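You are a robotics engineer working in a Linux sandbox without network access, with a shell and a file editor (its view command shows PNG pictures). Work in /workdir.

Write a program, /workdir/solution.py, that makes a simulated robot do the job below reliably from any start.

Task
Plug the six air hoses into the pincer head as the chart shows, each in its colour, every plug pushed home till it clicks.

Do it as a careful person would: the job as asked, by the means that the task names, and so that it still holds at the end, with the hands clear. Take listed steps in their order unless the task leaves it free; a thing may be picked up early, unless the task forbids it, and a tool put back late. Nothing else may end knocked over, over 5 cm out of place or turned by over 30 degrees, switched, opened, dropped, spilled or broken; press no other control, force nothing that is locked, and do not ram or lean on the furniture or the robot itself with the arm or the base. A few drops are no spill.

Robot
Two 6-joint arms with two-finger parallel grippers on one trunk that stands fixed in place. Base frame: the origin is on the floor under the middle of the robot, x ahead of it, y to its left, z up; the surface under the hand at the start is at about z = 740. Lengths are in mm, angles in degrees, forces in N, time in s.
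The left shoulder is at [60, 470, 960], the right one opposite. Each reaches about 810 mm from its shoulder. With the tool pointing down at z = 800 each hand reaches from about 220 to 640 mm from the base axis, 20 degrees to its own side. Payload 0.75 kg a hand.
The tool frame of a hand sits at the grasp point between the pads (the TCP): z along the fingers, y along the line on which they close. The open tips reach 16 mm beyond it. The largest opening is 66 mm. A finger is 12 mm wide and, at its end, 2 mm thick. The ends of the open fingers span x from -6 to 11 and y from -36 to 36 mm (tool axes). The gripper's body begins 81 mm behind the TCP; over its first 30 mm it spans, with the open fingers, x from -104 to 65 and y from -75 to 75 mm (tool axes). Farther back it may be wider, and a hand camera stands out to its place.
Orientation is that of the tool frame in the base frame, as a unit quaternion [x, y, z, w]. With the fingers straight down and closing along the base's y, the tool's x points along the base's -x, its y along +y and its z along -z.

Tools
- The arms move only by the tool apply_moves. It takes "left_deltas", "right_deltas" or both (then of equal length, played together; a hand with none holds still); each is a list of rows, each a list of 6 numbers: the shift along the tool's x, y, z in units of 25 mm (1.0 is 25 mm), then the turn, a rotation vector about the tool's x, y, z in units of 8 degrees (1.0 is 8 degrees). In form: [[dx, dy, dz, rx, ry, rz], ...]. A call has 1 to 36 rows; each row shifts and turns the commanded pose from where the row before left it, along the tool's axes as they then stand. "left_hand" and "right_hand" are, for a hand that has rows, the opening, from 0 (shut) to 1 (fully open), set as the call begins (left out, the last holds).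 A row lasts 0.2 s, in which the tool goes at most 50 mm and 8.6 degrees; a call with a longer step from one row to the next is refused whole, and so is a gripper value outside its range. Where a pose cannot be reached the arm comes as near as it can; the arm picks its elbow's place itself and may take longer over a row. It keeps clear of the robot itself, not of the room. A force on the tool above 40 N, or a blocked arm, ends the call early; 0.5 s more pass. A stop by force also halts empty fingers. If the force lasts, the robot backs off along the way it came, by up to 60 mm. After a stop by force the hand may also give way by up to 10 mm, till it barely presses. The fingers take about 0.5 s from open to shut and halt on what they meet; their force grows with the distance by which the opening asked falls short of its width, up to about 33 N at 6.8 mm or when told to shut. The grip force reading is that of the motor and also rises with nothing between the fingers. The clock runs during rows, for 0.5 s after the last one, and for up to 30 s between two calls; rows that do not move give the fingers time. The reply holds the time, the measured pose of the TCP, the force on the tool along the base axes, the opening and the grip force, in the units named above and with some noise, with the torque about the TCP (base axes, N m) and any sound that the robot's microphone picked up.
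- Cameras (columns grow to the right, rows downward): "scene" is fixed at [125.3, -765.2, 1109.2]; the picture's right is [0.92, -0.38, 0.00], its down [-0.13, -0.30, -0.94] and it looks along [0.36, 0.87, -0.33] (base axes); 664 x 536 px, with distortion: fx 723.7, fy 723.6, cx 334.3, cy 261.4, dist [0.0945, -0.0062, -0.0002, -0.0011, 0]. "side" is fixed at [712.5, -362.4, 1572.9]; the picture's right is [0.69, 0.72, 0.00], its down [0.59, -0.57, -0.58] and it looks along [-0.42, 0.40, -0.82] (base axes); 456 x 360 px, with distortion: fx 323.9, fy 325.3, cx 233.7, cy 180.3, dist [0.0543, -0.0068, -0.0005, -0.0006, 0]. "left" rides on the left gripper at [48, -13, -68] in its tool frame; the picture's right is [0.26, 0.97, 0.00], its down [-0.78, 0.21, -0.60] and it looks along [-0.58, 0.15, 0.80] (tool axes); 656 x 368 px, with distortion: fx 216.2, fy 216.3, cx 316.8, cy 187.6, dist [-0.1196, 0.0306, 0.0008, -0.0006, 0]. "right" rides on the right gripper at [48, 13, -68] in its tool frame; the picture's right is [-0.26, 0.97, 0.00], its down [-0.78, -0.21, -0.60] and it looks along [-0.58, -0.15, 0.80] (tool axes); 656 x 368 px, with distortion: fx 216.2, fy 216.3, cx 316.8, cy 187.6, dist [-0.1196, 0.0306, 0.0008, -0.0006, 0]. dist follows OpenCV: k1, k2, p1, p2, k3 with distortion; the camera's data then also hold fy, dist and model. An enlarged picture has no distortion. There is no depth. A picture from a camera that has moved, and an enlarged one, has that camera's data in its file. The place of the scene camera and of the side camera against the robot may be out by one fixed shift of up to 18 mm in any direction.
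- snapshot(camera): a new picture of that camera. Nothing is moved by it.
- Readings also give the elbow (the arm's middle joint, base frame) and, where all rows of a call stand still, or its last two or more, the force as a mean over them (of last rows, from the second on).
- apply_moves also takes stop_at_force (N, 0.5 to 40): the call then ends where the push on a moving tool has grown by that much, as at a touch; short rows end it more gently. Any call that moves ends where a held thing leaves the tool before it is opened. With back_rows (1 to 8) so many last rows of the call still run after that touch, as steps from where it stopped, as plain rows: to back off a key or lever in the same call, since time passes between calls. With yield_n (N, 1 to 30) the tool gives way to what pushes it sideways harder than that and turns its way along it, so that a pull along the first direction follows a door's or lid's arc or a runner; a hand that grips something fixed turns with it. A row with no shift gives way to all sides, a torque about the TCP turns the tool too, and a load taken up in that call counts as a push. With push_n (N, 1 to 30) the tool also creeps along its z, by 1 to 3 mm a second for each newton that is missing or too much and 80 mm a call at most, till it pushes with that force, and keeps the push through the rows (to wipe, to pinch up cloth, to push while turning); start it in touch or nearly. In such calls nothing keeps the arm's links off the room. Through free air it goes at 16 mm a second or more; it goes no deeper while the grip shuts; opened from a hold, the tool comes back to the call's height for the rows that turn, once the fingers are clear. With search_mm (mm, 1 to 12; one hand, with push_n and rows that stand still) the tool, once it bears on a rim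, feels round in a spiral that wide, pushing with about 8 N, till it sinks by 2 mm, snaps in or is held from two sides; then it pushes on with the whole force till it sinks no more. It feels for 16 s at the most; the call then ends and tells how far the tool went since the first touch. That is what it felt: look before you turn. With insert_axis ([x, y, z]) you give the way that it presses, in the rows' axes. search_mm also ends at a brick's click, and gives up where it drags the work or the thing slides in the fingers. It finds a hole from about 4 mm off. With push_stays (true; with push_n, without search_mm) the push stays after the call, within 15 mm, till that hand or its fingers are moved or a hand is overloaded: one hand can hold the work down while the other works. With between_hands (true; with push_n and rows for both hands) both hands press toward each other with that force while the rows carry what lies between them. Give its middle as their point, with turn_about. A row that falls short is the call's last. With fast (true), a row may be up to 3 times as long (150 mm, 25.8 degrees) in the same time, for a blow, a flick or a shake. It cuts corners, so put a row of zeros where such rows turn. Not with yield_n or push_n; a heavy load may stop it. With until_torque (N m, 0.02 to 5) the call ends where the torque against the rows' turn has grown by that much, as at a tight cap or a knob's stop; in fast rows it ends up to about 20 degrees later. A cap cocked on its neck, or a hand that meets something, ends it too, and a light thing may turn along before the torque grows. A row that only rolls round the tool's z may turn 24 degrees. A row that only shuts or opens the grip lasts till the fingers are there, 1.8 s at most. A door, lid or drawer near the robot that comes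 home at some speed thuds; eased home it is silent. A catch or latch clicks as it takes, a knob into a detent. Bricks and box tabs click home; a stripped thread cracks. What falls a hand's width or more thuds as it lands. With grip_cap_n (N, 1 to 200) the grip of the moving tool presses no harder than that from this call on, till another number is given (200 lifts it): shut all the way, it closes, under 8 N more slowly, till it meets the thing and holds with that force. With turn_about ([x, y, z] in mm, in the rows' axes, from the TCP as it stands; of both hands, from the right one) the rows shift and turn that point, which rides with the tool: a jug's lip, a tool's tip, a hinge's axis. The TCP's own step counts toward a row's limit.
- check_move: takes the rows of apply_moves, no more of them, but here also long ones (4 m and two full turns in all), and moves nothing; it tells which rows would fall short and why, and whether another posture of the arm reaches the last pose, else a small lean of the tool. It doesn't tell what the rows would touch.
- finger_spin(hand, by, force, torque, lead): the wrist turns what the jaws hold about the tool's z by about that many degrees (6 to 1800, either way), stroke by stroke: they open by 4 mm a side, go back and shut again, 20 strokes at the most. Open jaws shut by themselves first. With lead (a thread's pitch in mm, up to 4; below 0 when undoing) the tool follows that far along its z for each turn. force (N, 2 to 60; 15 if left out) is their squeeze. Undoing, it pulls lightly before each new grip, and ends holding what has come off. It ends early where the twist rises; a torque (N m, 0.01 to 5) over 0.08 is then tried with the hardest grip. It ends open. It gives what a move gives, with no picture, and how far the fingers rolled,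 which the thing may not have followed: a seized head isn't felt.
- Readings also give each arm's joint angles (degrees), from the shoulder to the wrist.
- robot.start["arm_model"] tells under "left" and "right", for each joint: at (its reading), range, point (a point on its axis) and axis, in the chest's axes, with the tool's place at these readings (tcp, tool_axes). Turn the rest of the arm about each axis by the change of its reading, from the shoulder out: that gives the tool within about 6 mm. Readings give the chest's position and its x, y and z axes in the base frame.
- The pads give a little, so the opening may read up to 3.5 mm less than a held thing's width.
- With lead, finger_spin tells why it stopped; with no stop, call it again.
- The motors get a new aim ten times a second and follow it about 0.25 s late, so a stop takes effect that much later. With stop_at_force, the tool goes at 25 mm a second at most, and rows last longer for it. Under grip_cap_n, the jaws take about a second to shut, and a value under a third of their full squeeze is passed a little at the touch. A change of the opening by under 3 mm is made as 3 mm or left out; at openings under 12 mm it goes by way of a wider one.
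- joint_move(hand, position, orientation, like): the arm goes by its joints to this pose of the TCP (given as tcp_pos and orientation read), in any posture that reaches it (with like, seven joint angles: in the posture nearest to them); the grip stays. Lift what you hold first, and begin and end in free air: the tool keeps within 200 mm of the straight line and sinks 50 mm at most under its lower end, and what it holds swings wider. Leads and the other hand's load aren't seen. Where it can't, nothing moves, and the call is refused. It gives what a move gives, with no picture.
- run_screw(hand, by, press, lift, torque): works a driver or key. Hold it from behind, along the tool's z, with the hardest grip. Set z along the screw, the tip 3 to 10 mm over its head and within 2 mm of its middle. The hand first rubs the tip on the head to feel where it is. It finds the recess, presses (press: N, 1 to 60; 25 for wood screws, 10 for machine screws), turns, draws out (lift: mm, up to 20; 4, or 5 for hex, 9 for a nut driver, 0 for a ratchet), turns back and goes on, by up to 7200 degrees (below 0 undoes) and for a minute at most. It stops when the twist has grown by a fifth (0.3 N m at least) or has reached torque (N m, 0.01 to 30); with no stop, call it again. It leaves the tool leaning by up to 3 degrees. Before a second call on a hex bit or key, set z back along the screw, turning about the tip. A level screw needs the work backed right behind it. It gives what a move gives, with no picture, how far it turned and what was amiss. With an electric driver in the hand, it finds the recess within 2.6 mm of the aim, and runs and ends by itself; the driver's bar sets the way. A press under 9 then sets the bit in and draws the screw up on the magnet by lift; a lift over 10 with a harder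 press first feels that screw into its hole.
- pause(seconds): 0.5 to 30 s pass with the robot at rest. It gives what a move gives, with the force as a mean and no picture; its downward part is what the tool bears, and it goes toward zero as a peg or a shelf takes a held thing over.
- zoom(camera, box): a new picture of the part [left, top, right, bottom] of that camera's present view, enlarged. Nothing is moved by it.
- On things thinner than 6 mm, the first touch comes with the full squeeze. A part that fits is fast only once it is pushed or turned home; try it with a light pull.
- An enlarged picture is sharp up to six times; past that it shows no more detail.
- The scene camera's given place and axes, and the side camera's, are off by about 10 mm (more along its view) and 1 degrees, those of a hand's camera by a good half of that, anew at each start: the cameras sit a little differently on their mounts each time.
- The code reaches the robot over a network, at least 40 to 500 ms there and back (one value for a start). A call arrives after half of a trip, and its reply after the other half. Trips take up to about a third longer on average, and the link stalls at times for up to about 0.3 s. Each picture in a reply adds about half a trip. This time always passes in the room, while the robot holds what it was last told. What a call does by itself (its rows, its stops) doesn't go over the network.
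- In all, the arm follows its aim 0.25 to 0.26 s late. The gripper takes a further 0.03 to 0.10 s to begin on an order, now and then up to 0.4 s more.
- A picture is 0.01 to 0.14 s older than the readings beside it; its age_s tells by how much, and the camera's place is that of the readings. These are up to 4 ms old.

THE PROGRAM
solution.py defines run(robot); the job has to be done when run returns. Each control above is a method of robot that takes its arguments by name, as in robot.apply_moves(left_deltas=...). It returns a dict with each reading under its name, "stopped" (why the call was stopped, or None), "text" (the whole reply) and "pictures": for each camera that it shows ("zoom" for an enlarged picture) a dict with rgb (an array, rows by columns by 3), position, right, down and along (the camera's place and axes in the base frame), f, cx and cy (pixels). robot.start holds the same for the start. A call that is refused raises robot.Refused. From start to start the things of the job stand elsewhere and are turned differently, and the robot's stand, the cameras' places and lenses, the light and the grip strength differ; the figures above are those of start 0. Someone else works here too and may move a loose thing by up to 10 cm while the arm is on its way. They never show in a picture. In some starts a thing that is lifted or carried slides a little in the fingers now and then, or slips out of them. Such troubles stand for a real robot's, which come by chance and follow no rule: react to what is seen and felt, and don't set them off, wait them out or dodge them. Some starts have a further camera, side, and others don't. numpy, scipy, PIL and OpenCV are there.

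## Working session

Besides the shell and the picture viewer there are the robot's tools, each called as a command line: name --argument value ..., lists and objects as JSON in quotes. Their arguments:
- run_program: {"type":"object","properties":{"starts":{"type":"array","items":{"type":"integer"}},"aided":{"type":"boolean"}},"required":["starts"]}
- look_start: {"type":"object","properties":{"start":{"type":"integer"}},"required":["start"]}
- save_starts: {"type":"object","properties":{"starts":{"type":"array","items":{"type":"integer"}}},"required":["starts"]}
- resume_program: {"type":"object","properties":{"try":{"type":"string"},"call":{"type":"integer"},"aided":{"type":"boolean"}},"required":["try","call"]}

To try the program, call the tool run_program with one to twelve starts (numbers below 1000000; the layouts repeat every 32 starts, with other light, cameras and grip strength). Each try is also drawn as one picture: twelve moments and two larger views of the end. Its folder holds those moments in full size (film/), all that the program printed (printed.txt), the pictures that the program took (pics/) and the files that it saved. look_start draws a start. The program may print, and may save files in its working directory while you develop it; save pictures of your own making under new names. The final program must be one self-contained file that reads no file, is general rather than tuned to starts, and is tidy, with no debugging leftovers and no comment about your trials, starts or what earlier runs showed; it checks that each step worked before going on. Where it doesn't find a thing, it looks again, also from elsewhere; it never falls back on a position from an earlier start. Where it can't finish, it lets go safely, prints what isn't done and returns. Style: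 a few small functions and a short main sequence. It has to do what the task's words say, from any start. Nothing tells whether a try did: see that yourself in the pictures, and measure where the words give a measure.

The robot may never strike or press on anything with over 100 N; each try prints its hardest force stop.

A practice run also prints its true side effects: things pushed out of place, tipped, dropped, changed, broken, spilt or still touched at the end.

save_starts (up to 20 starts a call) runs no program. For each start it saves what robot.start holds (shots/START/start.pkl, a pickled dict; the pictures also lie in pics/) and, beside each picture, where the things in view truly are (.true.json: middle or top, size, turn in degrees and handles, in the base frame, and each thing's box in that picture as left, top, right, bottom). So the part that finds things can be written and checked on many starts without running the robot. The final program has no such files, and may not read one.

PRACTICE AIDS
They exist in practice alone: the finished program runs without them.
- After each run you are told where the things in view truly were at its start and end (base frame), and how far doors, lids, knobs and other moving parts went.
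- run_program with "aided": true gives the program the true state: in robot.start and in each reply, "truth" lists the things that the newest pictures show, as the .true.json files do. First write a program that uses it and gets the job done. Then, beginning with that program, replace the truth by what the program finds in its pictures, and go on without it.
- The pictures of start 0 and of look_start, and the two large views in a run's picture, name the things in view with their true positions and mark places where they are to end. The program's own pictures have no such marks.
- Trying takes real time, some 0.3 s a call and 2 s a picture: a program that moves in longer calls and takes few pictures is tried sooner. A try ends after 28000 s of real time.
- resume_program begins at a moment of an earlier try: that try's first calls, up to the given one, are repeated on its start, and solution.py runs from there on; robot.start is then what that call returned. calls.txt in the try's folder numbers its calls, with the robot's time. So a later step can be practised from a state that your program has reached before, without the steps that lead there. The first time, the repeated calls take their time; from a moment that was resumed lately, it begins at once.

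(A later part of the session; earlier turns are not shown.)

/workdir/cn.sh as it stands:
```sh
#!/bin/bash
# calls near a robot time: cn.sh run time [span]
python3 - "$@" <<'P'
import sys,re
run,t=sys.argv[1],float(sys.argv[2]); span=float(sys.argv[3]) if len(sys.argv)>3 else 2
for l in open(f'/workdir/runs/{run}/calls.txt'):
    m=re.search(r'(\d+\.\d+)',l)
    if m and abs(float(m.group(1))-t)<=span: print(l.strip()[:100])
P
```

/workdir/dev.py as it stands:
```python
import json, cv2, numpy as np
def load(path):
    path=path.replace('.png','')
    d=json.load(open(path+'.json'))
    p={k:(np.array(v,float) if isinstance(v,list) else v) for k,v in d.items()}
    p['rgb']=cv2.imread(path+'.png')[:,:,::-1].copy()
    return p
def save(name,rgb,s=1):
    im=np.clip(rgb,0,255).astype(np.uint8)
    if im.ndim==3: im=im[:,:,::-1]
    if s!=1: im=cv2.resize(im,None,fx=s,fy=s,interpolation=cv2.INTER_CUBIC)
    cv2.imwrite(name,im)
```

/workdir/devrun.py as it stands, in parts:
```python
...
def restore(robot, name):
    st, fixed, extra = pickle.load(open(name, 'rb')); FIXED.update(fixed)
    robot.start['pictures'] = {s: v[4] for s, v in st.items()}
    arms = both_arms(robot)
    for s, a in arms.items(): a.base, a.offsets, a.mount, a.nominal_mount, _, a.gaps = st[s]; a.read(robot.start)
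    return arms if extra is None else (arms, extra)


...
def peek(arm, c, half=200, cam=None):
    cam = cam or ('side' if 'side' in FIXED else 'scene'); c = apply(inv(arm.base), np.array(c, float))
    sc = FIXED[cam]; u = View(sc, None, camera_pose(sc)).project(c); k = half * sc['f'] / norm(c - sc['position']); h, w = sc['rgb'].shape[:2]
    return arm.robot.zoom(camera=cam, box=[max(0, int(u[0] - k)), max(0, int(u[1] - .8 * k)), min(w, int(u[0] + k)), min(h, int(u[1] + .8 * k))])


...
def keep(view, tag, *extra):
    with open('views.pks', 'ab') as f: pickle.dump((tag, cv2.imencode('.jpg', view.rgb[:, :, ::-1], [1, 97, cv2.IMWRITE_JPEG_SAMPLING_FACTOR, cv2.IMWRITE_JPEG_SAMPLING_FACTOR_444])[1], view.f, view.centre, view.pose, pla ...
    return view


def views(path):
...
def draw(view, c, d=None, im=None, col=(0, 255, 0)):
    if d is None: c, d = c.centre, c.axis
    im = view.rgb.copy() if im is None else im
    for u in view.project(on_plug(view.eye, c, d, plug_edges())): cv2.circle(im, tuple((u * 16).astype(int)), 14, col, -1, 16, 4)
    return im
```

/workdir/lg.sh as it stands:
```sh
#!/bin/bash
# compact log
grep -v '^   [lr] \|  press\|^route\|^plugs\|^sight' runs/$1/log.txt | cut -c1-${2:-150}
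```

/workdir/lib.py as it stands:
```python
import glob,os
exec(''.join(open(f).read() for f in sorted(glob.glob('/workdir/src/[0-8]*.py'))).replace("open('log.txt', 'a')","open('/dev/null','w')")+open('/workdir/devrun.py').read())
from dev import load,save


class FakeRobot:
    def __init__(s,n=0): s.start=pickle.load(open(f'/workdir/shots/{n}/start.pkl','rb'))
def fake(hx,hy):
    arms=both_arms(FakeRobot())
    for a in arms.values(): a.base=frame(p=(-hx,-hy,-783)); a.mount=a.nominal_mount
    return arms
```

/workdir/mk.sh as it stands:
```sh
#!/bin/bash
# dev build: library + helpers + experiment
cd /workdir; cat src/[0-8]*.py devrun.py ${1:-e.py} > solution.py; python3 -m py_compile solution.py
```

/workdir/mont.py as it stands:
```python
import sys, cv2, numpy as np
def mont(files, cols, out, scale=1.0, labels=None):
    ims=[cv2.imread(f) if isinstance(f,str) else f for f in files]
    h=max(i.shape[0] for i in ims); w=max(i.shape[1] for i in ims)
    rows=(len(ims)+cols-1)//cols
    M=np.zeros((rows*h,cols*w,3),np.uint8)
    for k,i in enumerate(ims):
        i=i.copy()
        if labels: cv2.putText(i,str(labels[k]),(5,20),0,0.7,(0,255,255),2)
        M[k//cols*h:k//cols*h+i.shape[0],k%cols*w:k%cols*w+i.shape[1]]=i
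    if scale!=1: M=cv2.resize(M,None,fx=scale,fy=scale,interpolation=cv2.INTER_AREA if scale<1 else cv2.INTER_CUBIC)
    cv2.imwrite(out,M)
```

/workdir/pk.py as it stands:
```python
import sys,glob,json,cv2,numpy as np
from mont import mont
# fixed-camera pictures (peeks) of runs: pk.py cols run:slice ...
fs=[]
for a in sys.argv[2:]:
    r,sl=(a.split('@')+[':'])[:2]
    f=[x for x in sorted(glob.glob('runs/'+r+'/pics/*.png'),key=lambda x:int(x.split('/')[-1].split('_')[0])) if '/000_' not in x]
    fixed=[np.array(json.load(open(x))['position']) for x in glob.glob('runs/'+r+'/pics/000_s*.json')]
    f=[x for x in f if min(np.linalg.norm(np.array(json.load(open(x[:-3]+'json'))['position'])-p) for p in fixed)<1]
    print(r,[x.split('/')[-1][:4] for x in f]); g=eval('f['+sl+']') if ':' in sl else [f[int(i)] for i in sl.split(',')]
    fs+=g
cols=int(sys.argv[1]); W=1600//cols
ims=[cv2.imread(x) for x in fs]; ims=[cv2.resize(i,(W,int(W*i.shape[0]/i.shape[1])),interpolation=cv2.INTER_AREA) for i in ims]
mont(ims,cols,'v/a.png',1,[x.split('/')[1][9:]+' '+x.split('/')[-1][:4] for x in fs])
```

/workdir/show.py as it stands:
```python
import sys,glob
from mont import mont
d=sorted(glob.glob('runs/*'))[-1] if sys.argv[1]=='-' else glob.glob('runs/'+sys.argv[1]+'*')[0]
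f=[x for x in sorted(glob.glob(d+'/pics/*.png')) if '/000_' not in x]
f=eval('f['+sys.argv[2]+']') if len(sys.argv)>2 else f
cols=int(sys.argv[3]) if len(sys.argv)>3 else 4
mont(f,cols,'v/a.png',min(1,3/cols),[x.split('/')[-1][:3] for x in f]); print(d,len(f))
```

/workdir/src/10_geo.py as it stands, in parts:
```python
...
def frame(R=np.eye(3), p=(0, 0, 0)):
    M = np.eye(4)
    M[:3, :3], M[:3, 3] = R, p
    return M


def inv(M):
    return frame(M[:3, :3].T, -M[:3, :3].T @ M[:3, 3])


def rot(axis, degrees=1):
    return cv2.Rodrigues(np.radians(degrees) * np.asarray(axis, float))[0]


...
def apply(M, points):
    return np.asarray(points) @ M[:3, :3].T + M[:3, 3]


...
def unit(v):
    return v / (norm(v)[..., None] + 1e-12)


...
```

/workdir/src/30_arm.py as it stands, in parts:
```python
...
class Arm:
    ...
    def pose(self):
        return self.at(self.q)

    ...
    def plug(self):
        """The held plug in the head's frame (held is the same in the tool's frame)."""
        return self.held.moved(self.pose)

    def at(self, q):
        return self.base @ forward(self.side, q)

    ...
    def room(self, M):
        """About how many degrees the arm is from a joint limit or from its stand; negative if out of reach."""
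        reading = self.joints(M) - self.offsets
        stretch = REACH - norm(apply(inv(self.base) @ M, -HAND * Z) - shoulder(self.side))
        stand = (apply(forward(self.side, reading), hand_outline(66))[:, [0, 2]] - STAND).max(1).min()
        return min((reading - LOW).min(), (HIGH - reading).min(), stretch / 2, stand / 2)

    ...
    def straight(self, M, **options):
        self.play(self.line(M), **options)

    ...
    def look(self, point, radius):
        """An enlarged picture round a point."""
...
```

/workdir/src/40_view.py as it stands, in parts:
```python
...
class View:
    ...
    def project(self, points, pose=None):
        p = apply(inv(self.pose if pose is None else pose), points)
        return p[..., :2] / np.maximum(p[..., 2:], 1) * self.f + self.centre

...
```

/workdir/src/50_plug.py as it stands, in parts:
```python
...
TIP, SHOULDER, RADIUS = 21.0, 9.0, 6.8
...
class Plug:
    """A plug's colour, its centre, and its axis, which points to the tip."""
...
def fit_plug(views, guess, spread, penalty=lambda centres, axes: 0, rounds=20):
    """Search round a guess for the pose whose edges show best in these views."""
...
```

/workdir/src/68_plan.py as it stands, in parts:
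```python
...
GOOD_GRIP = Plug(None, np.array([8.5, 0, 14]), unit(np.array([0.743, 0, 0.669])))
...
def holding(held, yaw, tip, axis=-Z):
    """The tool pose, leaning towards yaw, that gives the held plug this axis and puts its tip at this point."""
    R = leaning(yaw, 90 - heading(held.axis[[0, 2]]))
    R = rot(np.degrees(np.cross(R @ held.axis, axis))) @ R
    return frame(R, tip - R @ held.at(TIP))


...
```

View /workdir/runs/034_start28/film.png

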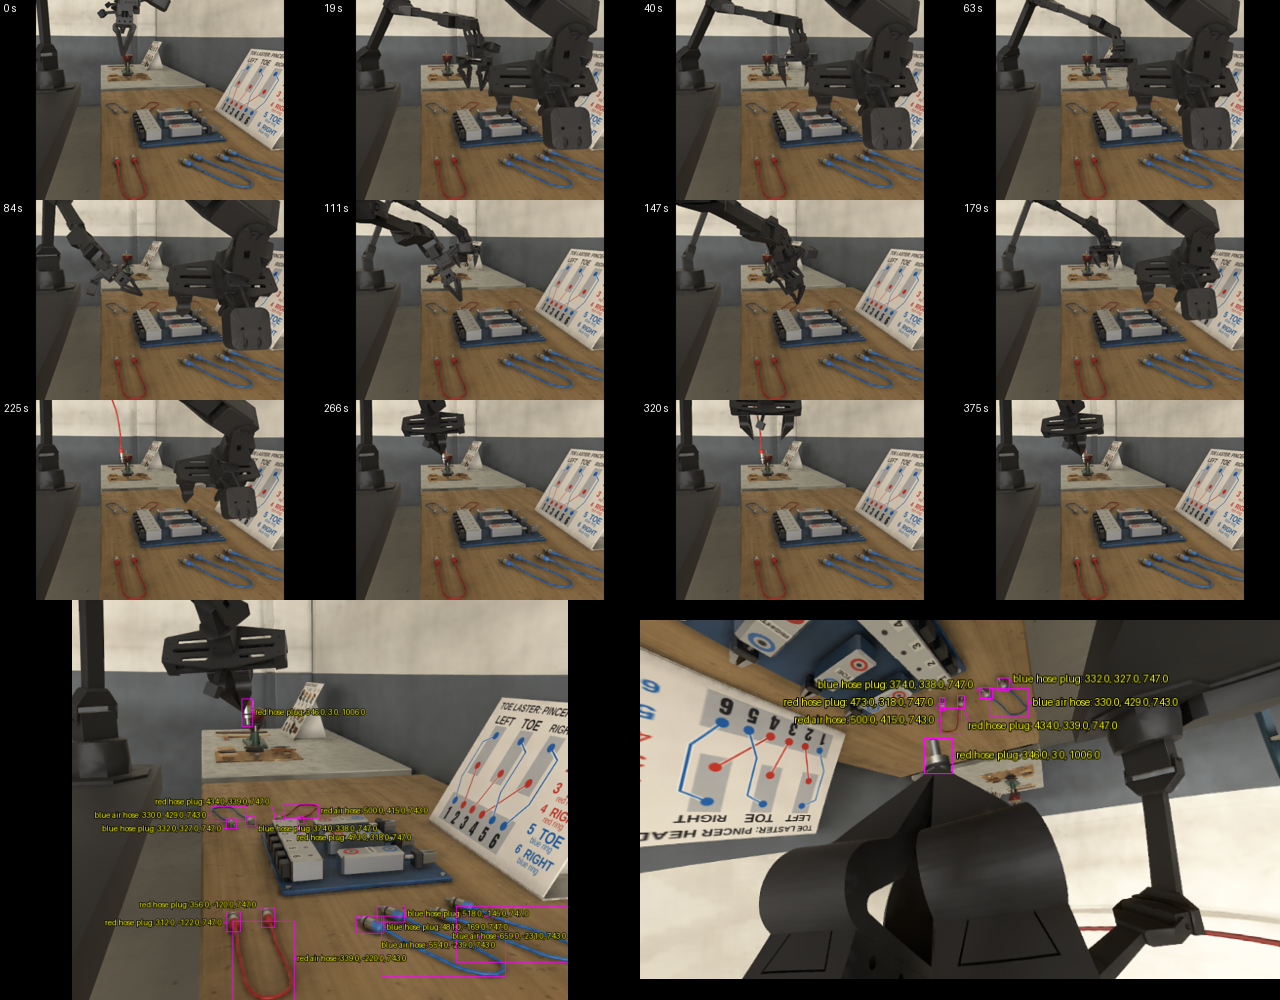

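```bash
cd /workdir; cat > t.py <<'E'
from lib import *
from mont import mont
for run,guess in (('034_start28',[-96.4,-118.4,225.5]),('034_start21',[-43.6,125.2,222.3])):
    V=[(t,v,e) for t,v,e in views(run) if t in('hang','swing')]
    ims=[]
    for k in range(0,12,6):
        g=Plug('red',np.array(guess),-Z)
        for t,v,e in V[k:k+6]:
            p=fit_plug([v],g,(4,0.08)); d=apply(inv(v.pose),p.centre); d0=apply(inv(v.pose),g.centre)
            print(t,p,'lateral',(d[:2]/d[2]-d0[:2]/d0[2])*d0[2],'depth %.1f'%(d[2]-d0[2]))
            u=v.project(p.centre).astype(int); im=draw(v,p); ims.append(im[max(0,u[1]-90):u[1]+90,max(0,u[0]-90):u[0]+90,::-1])
mont(ims,6,'v/a.png',1.4)
E
python3 t.py
```

```text
hang red[ -96.8 -118.9  225.8]h-52p-87s0.61 lateral [-0.1  0. ] depth -0.7
swing red[ -97.  -119.   225.9]h-48p-87s0.61 lateral [-0.1  0.1] depth -0.9
swing red[ -97.3 -119.3  226.1]h-42p-87s0.61 lateral [-0.1  0.1] depth -1.3
hang red[ -96.2 -116.8  224.4]h-60p-84s0.64 lateral [-0.1 -0.3] depth 1.7
swing red[ -96.2 -116.6  224.4]h-60p-84s0.64 lateral [-0.1 -0.3] depth 1.9
swing red[ -96.2 -116.6  224.3]h-60p-84s0.64 lateral [-0.1 -0.4] depth 1.9
hang red[ -98.5 -116.5  223. ]h-63p-87s0.61 lateral [ 2.2 -3.2] depth -0.3
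swing red[ -98.6 -116.7  223.1]h-56p-87s0.61 lateral [ 2.2 -3.1] depth -0.6
swing red[ -98.4 -116.5  223. ]h-58p-87s0.61 lateral [ 2.2 -3.1] depth -0.3
hang red[ -98.  -114.5  222. ]h-62p-84s0.61 lateral [ 1.4 -2.3] depth 3.7
swing red[ -98.  -114.6  222. ]h-60p-84s0.61 lateral [ 1.4 -2.3] depth 3.7
swing red[ -98.  -114.4  221.9]h-60p-84s0.61 lateral [ 1.4 -2.3] depth 3.9
hang red[-41.1 123.  220.9]h66p-86s0.61 lateral [-0.1 -0. ] depth 3.5
swing red[-41.  122.9 220.7]h70p-86s0.61 lateral [-0.1 -0.1] depth 3.6
swing red[-40.8 122.9 220.6]h73p-86s0.61 lateral [ 0.  -0.1] depth 3.8
hang red[-43.3 120.3 219.3]h62p-84s0.61 lateral [ 0.  -0.5] depth 5.1
swing red[-43.3 120.1 219.1]h62p-84s0.62 lateral [ 0.  -0.6] depth 5.4
swing red[-43.3 119.7 219. ]h64p-84s0.63 lateral [-0.  -0.6] depth 5.7
hang red[-39.2 123.  214.5]h71p-86s0.58 lateral [ 2.1 -4.9] depth 5.7
swing red[-39.  122.8 214.3]h75p-86s0.57 lateral [ 2. -5.] depth 6.1
swing red[-38.6 122.5 214.1]h79p-85s0.58 lateral [ 2.1 -5. ] depth 6.5
hang red[-43.  118.8 213.8]h70p-83s0.62 lateral [ 1.  -4.9] depth 7.2
swing red[-43.  118.2 213.6]h70p-83s0.62 lateral [ 1.  -4.8] depth 7.8
swing red[-43.  118.4 213.7]h70p-83s0.62 lateral [ 1.  -4.8] depth 7.6
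```

View /workdir/v/a.png

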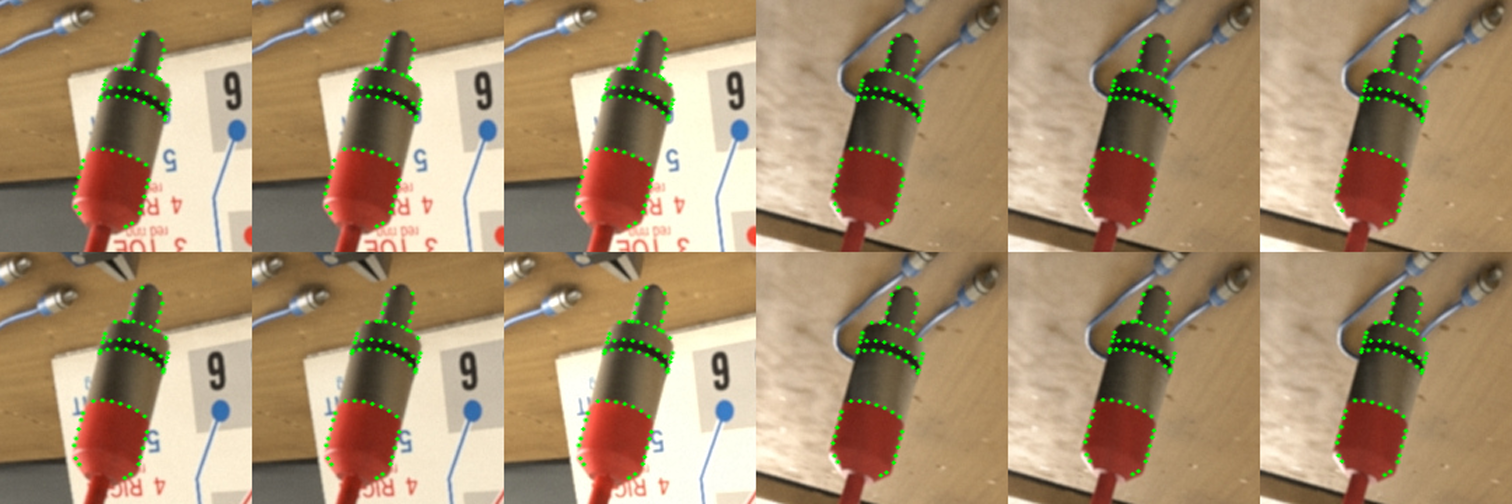

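```bash
cd /workdir; ./lg.sh 030_start28 170 | head -24; grep -A6 -m2 '^hanging' runs/030_start28/log.txt | cut -c1-130; diff <(grep -A8 'def close_in' old/src_030/70_pick.py) <(grep -A8 'def close_in' src/70_pick.py)
```

```text
cal left 15 [440.6 100.4 783.9] [-18.6   9.9  -0.8  -0.1   0.1   3.8  -0.1  -0.3   0.1  -0.2  -0.2  -3.4  -7.4   2.9  15.6   0.1  -0.4   0.4] res 0.11 0.54
cal right 8 [427.7 104.9 780.4] [-5.6  5.3  2.6  0.2 -0.4  3.2  0.2  0.2 -0.1  1.6  0.8  2.7  4.2  0.9 -6.6 -0.  -0.3  0.1] res 0.11 0.68
HOSE ('3', 'TOE red', 'left') 157.6
near red[213.9 195.9 -36.2]h-114p10s0.60 (0, 16, 180)
near red[214.  197.2 -35.9]h-107p0s0.56
shut [ 6.4 -2.4 13.1] [10.   0.1  0. ]
hanging [ -74.  -101.5  205. ] [red[ -89.1 -106.8  186.9]h-70p-86s0.58, red[ -45.1 -165.   161.7]h-178p-52s0.15, red[ -91.8 -150.4  202.2]h-66p-62s0.19, red[ -93.6 -170.9
shut [ 9.1  1.1 13.3] [7.4 0.  6.7]
hanging [ -92.6 -101.8  205. ] [red[-73.8 -81.8 214.5]h76p-82s0.54, red[-117.2  -17.3  217.4]h171p-58s0.16, red[-121.2   -9.5  223.7]h-102p-35s0.15]
shut [ 8.3 -1.1 13.4] [7.5 0.  6.7]
PORT TOE red left -80 3
held [ 6.  -0.1 16.1] tip [22.  -0.1 29.7] ang 40.4 -0.0 [0.31, 0.32, 0.34]
above [ 0.5 -0.1  3.4]
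started [-0.1 -0.2 -6.6]
HOME TOE red
PORT 3 right 40 20
held [ 6.9 -0.  13.9] tip [22.3  0.2 28.2] ang 42.9 0.5 [0.49, 0.49, 0.49]
above [-0.1 -1.   1.8]
started [-0.4 -0.2 -7.7]
HOME 3
HOSE ('5', 'TOE blue', 'right') 415.7
near blue[ 145.4 -262.5  -36.2]h124p0s0.65 (0, -8, 180)
near blue[ 146.9 -263.2  -36. ]h126p-3s0.65
shut [ 6.5  1.3 11.4] [10.  -0.1  0. ]
hanging [ -74.  -101.5  205. ] [red[ -89.1 -106.8  186.9]h-70p-86s0.58, red[ -45.1 -165.   161.7]h-178p-52s0.15, red[ -91.8 -150.4
   r 223.2 p [ -98.3 -148.8  243.2] e [ 3.9 -1.7  1.2] F [ 0.8 -0.4  1.9] q [ 52   5 102  27  34 -42] w 32.0 
   r 225.2 p [-100.3 -135.6  219.6] e [-2.9 -4.  -5.9] F [-3.6 -5.  -0.2] q [ 53   8 102  28  32 -42] w 32.0 
   r 226.9 p [ -93.  -119.1  212.9] e [0.6 0.4 0.2] F [-4.1 -4.5  0.4] q [ 53  12  99  28  31 -43] w 32.0 
   r 228.3 p [ -89.4 -110.1  202.4] e [ 1.3  0.1 -0.4] F [-4.4 -5.1 -0.2] q [ 54  14  98  29  29 -43] w 32.0 
   r 230.2 p [ -89.5 -109.7  202.7] e [-0.1  0.5  0.3] F [-3.3 -5.  -0.1] q [ 54  14  98  28  29 -43] w 12.6 
shut [ 9.1  1.1 13.3] [7.4 0.  6.7]
--
hanging [ -92.6 -101.8  205. ] [red[-73.8 -81.8 214.5]h76p-82s0.54, red[-117.2  -17.3  217.4]h171p-58s0.16, red[-121.2   -9.5  223
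   l 284.4 p [-87.6 -40.9 263.3] e [-0.1  4.3 -8.7] F [-3.8  5.5 -2.4] q [ 49   5  95  21  44 -39] w 31.6 
   l 286.0 p [-81.7 -58.7 254.8] e [0.8 0.8 0. ] F [-4.   5.6 -1.5] q [ 50   8  93  20  41 -37] w 31.6 
   l 287.7 p [-78.7 -71.1 243. ] e [-0.1 -0.5  1.9] F [-3.6  5.4 -0.6] q [ 51  11  92  19  40 -36] w 31.6 
   l 289.2 p [-74.5 -78.8 229.9] e [ 1.1  0.6 -0.7] F [-3.3  4.6 -1.5] q [ 51  13  91  21  38 -37] w 31.6 
   l 291.0 p [-74.4 -79.3 230.1] e [ 0.1 -0.5  0.2] F [-4.2  5.3  0. ] q [ 51  13  91  21  38 -37] w 12.2 
shut [ 8.3 -1.1 13.4] [7.5 0.  6.7]
4c4
<     travel({arm: M @ frame(p=-55 * Z)}, opening=32)
---
>     travel({arm: M @ frame(p=-55 * Z)}, gap=0, opening=32)
```

```bash
cd /workdir; ./cn.sh 034_start28 253 5; cat > e.py <<'E'

def run(robot):
    arms = restore(robot, '/workdir/runs/034_start28/st.pkl')
    arm = arms['right']; plug = Plug('red', np.array([-96.4, -118.4, 225.5]), unit(np.array([0.04, -0.03, -1])))
    M = holding(GOOD_GRIP, 75, plug.at(TIP), plug.axis)
    def see():
        v = arm.look(plug.centre, 40); p = fit_plug([v], plug, (3, 0.1)); keep(v, 'x', p); print(p, apply(inv(arm.pose), p.centre))
        peek(arm, plug.centre + 120 * Z, 230, 'scene')
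    see()
    for distance in (32, 14, 0):
        arm.straight(M @ frame(p=-distance * Z), step=6)
        see()
E
./mk.sh
```

```text
88 250.9 s apply_moves
89 252.4 s apply_moves
90 254.4 s apply_moves
91 255.9 s apply_moves
92 257.7 s apply_moves
93 257.9 s zoom
```

resume_program --try "034_start28" --call 88 --aided true

```text
start 28: the program ran to its end; ended at 258 s after 11 calls; force stops 0; side effects: wh plug2a is still touched; wh red hose2 is still touched; picture: runs/035_start28/film.png
truly, at the start (base frame, mm): blue air hose middle [330.0, 428.0, 743.0]; blue hose plug middle [332.0, 327.0, 747.0], turned 15.0 degrees; blue hose plug middle [375.0, 338.0, 747.0], turned 15.0 degrees; red air hose middle [499.0, 415.0, 743.0]; red hose plug middle [434.0, 338.0, 747.0], turned -27.0 degrees; red hose plug middle [473.0, 318.0, 747.0], turned 152.0 degrees; red air hose middle [702.0, 385.0, 743.0]; red hose plug middle [652.0, 297.0, 747.0], turned -16.0 degrees; red hose plug middle [694.0, 284.0, 747.0], turned 163.0 degrees; red air hose middle [339.0, -220.0, 743.0]; red hose plug middle [312.0, -122.0, 747.0], turned -179.0 degrees; red hose plug middle [356.0, -120.0, 747.0], turned -178.0 degrees; blue air hose middle [554.0, -239.0, 743.0]; blue hose plug middle [481.0, -169.0, 747.0], turned -157.0 degrees; blue hose plug middle [518.0, -145.0, 747.0], turned 34.0 degrees; blue air hose middle [659.0, -231.0, 743.0]
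truly, at the end (base frame, mm): blue air hose middle [330.0, 429.0, 743.0]; blue hose plug middle [332.0, 327.0, 747.0], turned 14.0 degrees; blue hose plug middle [374.0, 338.0, 747.0], turned 13.0 degrees; red air hose middle [500.0, 415.0, 743.0]; red hose plug middle [434.0, 339.0, 747.0], turned -29.0 degrees; red hose plug middle [473.0, 318.0, 747.0], turned 152.0 degrees; red air hose middle [337.0, -11.0, 1176.0]; red hose plug middle [398.0, 4.0, 1310.0], turned 101.0 degrees; red hose plug middle [348.0, -3.0, 1003.0], turned 105.0 degrees; red air hose middle [339.0, -220.0, 743.0]; red hose plug middle [312.0, -122.0, 747.0], turned -179.0 degrees; red hose plug middle [356.0, -120.0, 747.0], turned -178.0 degrees; blue air hose middle [554.0, -239.0, 743.0]; blue hose plug middle [481.0, -169.0, 747.0], turned -157.0 degrees; blue hose plug middle [518.0, -145.0, 747.0], turned 34.0 degrees; blue air hose middle [659.0, -231.0, 743.0]
red[ -96.5 -118.1  225.1]h-56p-86s0.63 [ 4.6  4.8 62.5]
red[ -96.4 -117.9  225. ]h-59p-86s0.62 [ 6.7 -1.  52.9]
red[ -91.7 -111.5  221.3]h-74p-85s0.67 [ 7.6 -1.2 36.3]
red[ -90.  -104.9  220.6]h-69p-86s0.70 [ 2.3 -2.5 27.5]
```

```bash
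cd /workdir; python3 pk.py 4 035_start28; cut -c1-130 runs/035_start28/log.txt
```

```text
   r 253.0 p [-107.9 -149.8  266.2] e [-2.7 -5.   3.1] F [-4.  -4.5 -0.9] q [ 52   3 102  28  34 -41] w 32.0 
   r 255.7 p [ -99.9 -131.6  251.3] e [1.5 0.6 0.5] F [-4.2 -5.  -0.5] q [ 53   7 100  29  32 -43] w 32.0 
   r 257.7 p [ -98.1 -121.9  240.9] e [ 0.1  0.5 -0.4] F [-2.3 -4.1  0.4] q [ 54   9  99  30  30 -43] w 32.0 Traceback (most recent call last):
  File "/workdir/pk.py", line 9, in <module>
    f=[x for x in f if min(np.linalg.norm(np.array(json.load(open(x[:-3]+'json'))['position'])-p) for p in fixed)<1]
                       ~~~^^^^^^^^^^^^^^^^^^^^^^^^^^^^^^^^^^^^^^^^^^^^^^^^^^^^^^^^^^^^^^^^^^^^^^^^^^^^^^^^^^^^^^^
ValueError: min() iterable argument is empty
```

View /workdir/v/a.png

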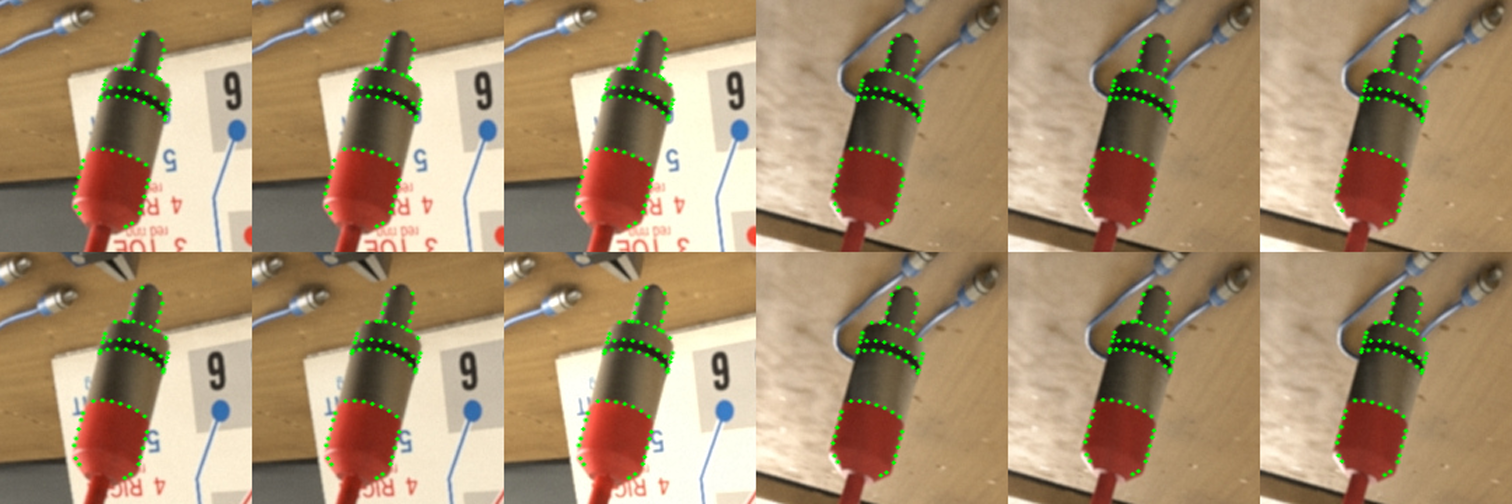

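```bash
cd /workdir; ls runs/035_start28/pics/*.png; python3 show.py 035_start28 ':' 4
```

```text
runs/035_start28/pics/117_zoom.png
runs/035_start28/pics/118_zoom.png
runs/035_start28/pics/120_zoom.png
runs/035_start28/pics/121_zoom.png
runs/035_start28/pics/123_zoom.png
runs/035_start28/pics/124_zoom.png
runs/035_start28/pics/126_zoom.png
runs/035_start28/pics/127_zoom.png
runs/035_start28 8
```

View /workdir/v/a.png

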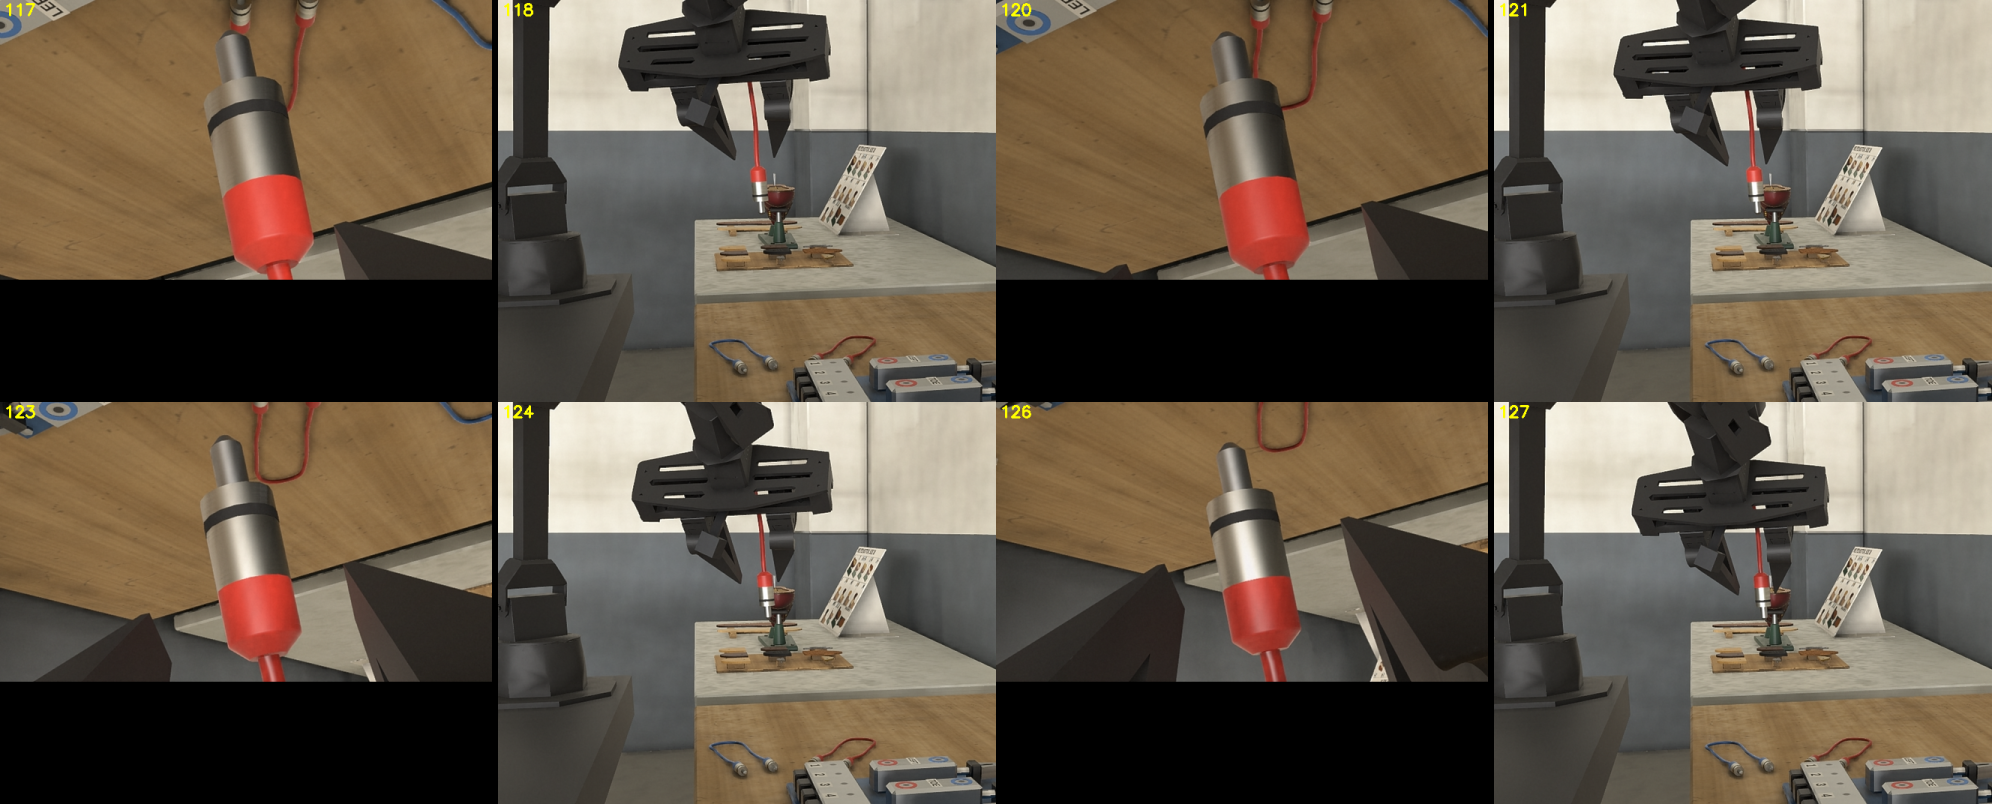

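```bash
cd /workdir; cat > e.py <<'E'

def run(robot):
    arms = restore(robot, '/workdir/runs/034_start28/st.pkl')
    arm = arms['right']; plug = Plug('red', np.array([-96.4, -118.4, 225.5]), unit(np.array([0.04, -0.03, -1])))
    M = holding(GOOD_GRIP, 75, plug.at(TIP), plug.axis)
    def see():
        robot.pause(seconds=2)
        r = robot.snapshot(camera='left'); print([(t['name'], t['centre']) for t in r.get('truth', []) if t['centre'][2] > 900], arms['left'].pose[:3, 3])
        robot.snapshot(camera='right')
        peek(arm, plug.centre + 150 * Z, 260)
    see()
    for distance in (14, 0):
        arm.straight(M @ frame(p=-distance * Z), step=6)
        see()
E
./mk.sh
```

```text
(no output)
```

resume_program --try "034_start28" --call 88 --aided true

```text
start 28: the program ran to its end; ended at 265 s after 14 calls; force stops 0; side effects: wh plug2a is still touched; wh red hose2 is still touched; picture: runs/036_start28/film.png
truly, at the start (base frame, mm): blue air hose middle [330.0, 428.0, 743.0]; blue hose plug middle [332.0, 327.0, 747.0], turned 15.0 degrees; blue hose plug middle [375.0, 338.0, 747.0], turned 15.0 degrees; red air hose middle [499.0, 415.0, 743.0]; red hose plug middle [434.0, 338.0, 747.0], turned -27.0 degrees; red hose plug middle [473.0, 318.0, 747.0], turned 152.0 degrees; red air hose middle [702.0, 385.0, 743.0]; red hose plug middle [652.0, 297.0, 747.0], turned -16.0 degrees; red hose plug middle [694.0, 284.0, 747.0], turned 163.0 degrees; red air hose middle [339.0, -220.0, 743.0]; red hose plug middle [312.0, -122.0, 747.0], turned -179.0 degrees; red hose plug middle [356.0, -120.0, 747.0], turned -178.0 degrees; blue air hose middle [554.0, -239.0, 743.0]; blue hose plug middle [481.0, -169.0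, 747.0], turned -157.0 degrees; blue hose plug middle [518.0, -145.0, 747.0], turned 34.0 degrees; blue air hose middle [659.0, -231.0, 743.0]
truly, at the end (base frame, mm): blue air hose middle [330.0, 429.0, 743.0]; blue hose plug middle [332.0, 327.0, 747.0], turned 14.0 degrees; blue hose plug middle [374.0, 338.0, 747.0], turned 13.0 degrees; red air hose middle [500.0, 415.0, 743.0]; red hose plug middle [434.0, 339.0, 747.0], turned -29.0 degrees; red hose plug middle [473.0, 318.0, 747.0], turned 152.0 degrees; red air hose middle [338.0, -10.0, 1176.0]; red hose plug middle [398.0, 4.0, 1310.0], turned 101.0 degrees; red hose plug middle [349.0, -4.0, 1002.0], turned 103.0 degrees; red air hose middle [339.0, -220.0, 743.0]; red hose plug middle [312.0, -122.0, 747.0], turned -179.0 degrees; red hose plug middle [356.0, -120.0, 747.0], turned -178.0 degrees; blue air hose middle [554.0, -239.0, 743.0]; blue hose plug middle [481.0, -169.0, 747.0], turned -157.0 degrees; blue hose plug middle [518.0, -145.0, 747.0], turned 34.0 degrees; blue air hose middle [659.0, -231.0, 743.0]
[('red air hose', [334.0, -24.0, 1180.0]), ('red hose plug', [398.0, 4.0, 1310.0]), ('red hose plug', [341.0, -19.0, 1007.0])] [-48.8 -83.8 529.4]
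[('red air hose', [335.0, -20.0, 1178.0]), ('red hose plug', [398.0, 4.0, 1310.0]), ('red hose plug', [343.0, -16.0, 1005.0])] [-48.9 -84.  529.3]
[('red air hose', [338.0, -10.0, 1176.0]), ('red hose plug', [398.0, 4.0, 1310.0]), ('red hose plug', [349.0, -4.0, 1002.0])] [-48.9 -84.2 529.2]
```

```bash
cd /workdir; python3 show.py 036_start28 ':' 3
```

```text
runs/036_start28 9
```

View /workdir/v/a.png

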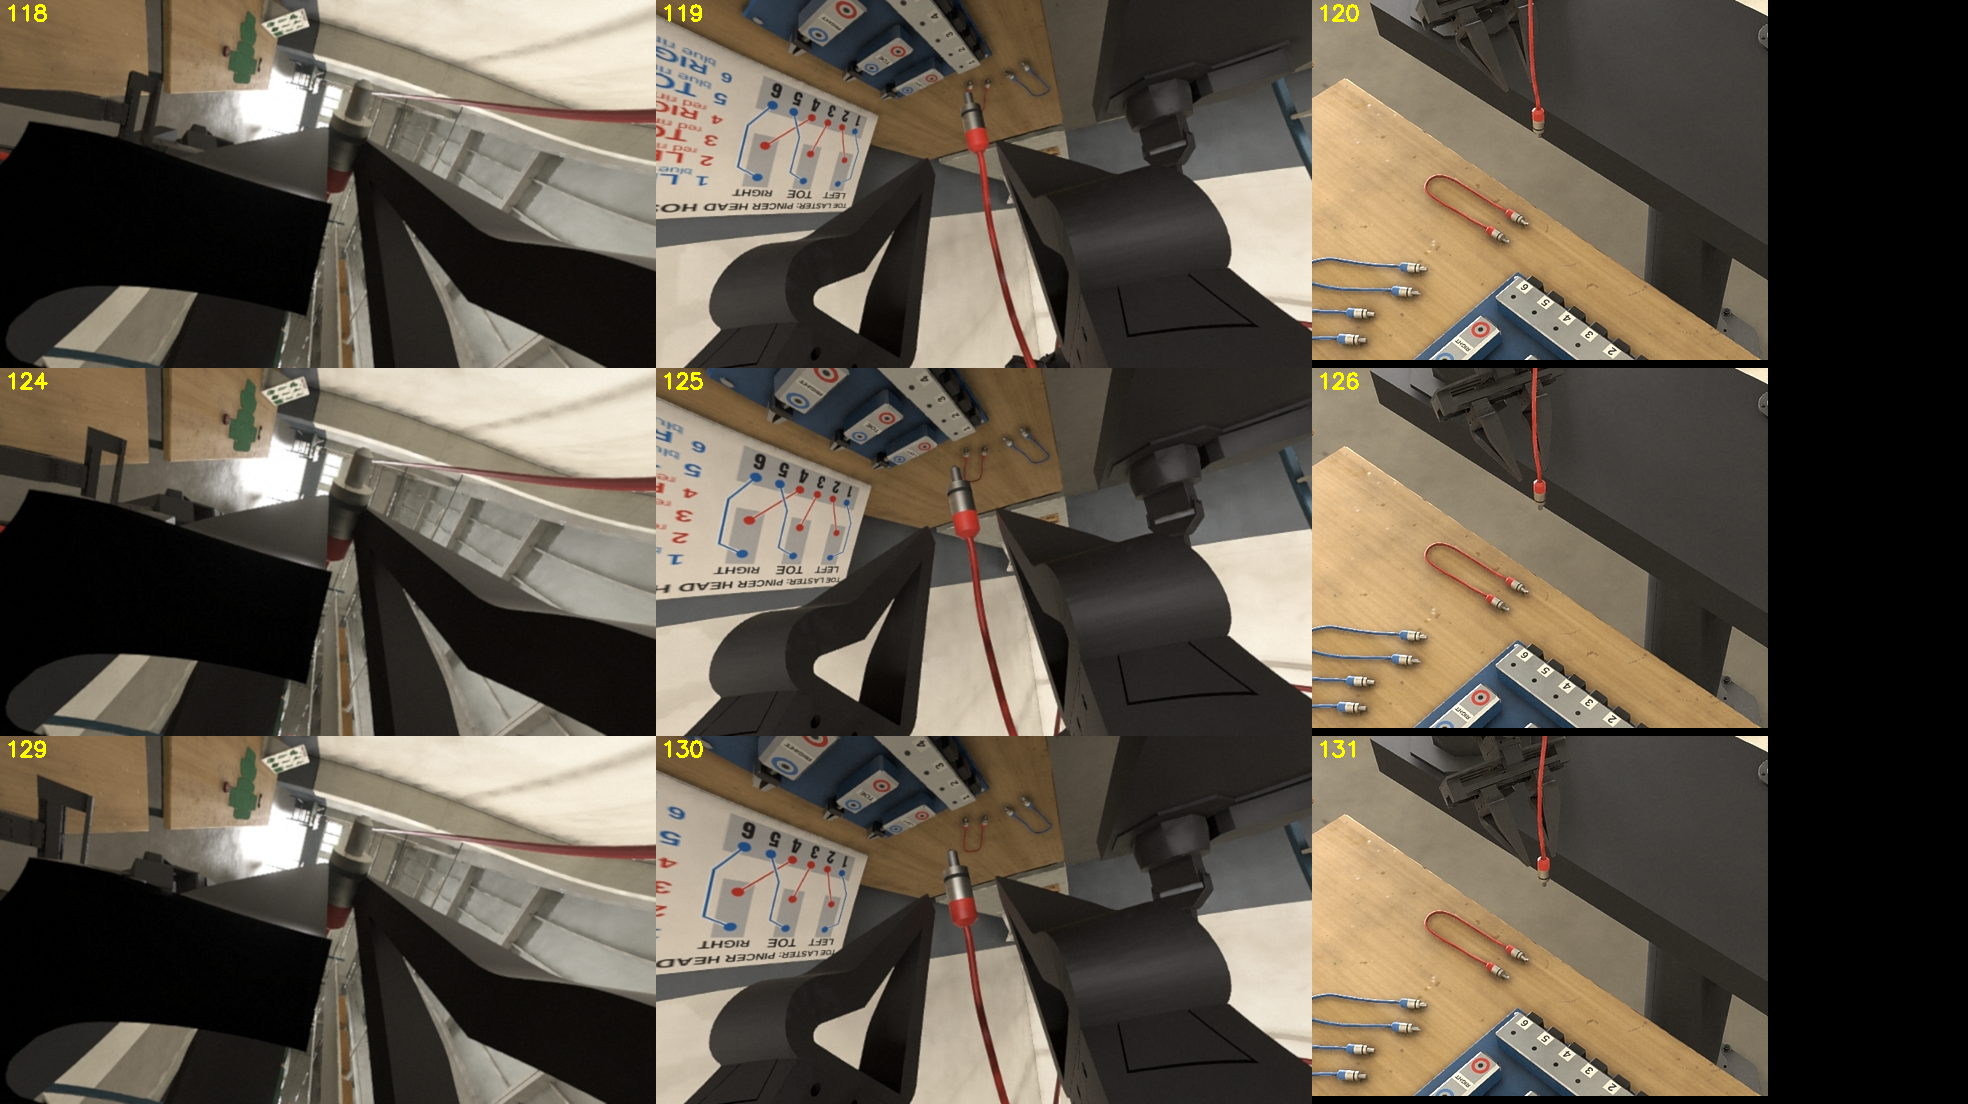

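```bash
cd /workdir; cat > e.py <<'E'

def run(robot):
    arms = restore(robot, '/workdir/runs/034_start28/st.pkl')
    arm = arms['right']; plug = Plug('red', np.array([-96.4, -118.4, 225.5]), unit(np.array([0.04, -0.03, -1])))
    def see(*a):
        robot.pause(seconds=1.5)
        r = robot.snapshot(camera='right'); print(*a, [t['centre'] for t in r.get('truth', []) if 900 < t['centre'][2] < 1100], round(arm.room(M)))
    for yaw, bank, more in ((75, 0.3, 0), (75, -0.3, 0), (75, 0.45, 0), (40, 0, 0), (40, 0.3, 0), (75, 0, 0.1)):
        axis = unit(plug.axis + rot(Z, yaw) @ [-more, -bank, 0])
        M = holding(GOOD_GRIP, yaw, plug.at(-6) + 27 * axis, axis)
        arm.straight(M @ frame(p=-55 * Z))
        arm.straight(M @ frame(p=-32 * Z), step=6)
        see(yaw, bank, more)
        for distance in (14, 0):
            arm.straight(M @ frame(p=-distance * Z), step=6)
        see('   in')
        arm.straight(M @ frame(p=-55 * Z), step=2)
E
./mk.sh
```

```text
(no output)
```

resume_program --try "034_start28" --call 88 --aided true

```text
start 28: the program ran to its end; ended at 364 s after 54 calls; force stops 0; side effects: wh plug2a is still touched; wh red hose2 is still touched; picture: runs/037_start28/film.png
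truly, at the start (base frame, mm): blue air hose middle [330.0, 428.0, 743.0]; blue hose plug middle [332.0, 327.0, 747.0], turned 15.0 degrees; blue hose plug middle [375.0, 338.0, 747.0], turned 15.0 degrees; red air hose middle [499.0, 415.0, 743.0]; red hose plug middle [434.0, 338.0, 747.0], turned -27.0 degrees; red hose plug middle [473.0, 318.0, 747.0], turned 152.0 degrees; red air hose middle [702.0, 385.0, 743.0]; red hose plug middle [652.0, 297.0, 747.0], turned -16.0 degrees; red hose plug middle [694.0, 284.0, 747.0], turned 163.0 degrees; red air hose middle [339.0, -220.0, 743.0]; red hose plug middle [312.0, -122.0, 747.0], turned -179.0 degrees; red hose plug middle [356.0, -120.0, 747.0], turned -178.0 degrees; blue air hose middle [554.0, -239.0, 743.0]; blue hose plug middle [481.0, -169.0, 747.0], turned -157.0 degrees; blue hose plug middle [518.0, -145.0, 747.0], turned 34.0 degrees; blue air hose middle [659.0, -231.0, 743.0]
truly, at the end (base frame, mm): blue air hose middle [330.0, 429.0, 743.0]; blue hose plug middle [332.0, 327.0, 747.0], turned 14.0 degrees; blue hose plug middle [374.0, 338.0, 747.0], turned 13.0 degrees; red air hose middle [500.0, 415.0, 743.0]; red hose plug middle [434.0, 339.0, 747.0], turned -29.0 degrees; red hose plug middle [473.0, 318.0, 747.0], turned 152.0 degrees; red air hose middle [337.0, -21.0, 1175.0]; red hose plug middle [398.0, 3.0, 1309.0], turned 101.0 degrees; red hose plug middle [344.0, -17.0, 1001.0], turned 119.0 degrees; red air hose middle [339.0, -220.0, 743.0]; red hose plug middle [312.0, -122.0, 747.0], turned -179.0 degrees; red hose plug middle [356.0, -120.0, 747.0], turned -178.0 degrees; blue air hose middle [554.0, -239.0, 743.0]; blue hose plug middle [481.0, -169.0, 747.0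], turned -157.0 degrees; blue hose plug middle [518.0, -145.0, 747.0], turned 34.0 degrees; blue air hose middle [659.0, -231.0, 743.0]
75 0.3 0 [[341.0, -19.0, 1007.0]] 8
   in [[341.0, -20.0, 1007.0]] 8
75 -0.3 0 [[341.0, -22.0, 1006.0]] 29
   in [[341.0, -21.0, 1006.0]] 29
75 0.45 0 [[341.0, -22.0, 1006.0]] 5
   in [[341.0, -22.0, 1006.0]] 5
40 0 0 [[343.0, -21.0, 1005.0]] 21
   in [[364.0, -7.0, 998.0]] 21
40 0.3 0 [[344.0, -20.0, 1002.0]] 33
   in [[344.0, -20.0, 1002.0]] 33
75 0 0.1 [[352.0, -9.0, 1000.0]] 25
   in [[355.0, 6.0, 999.0]] 25
```

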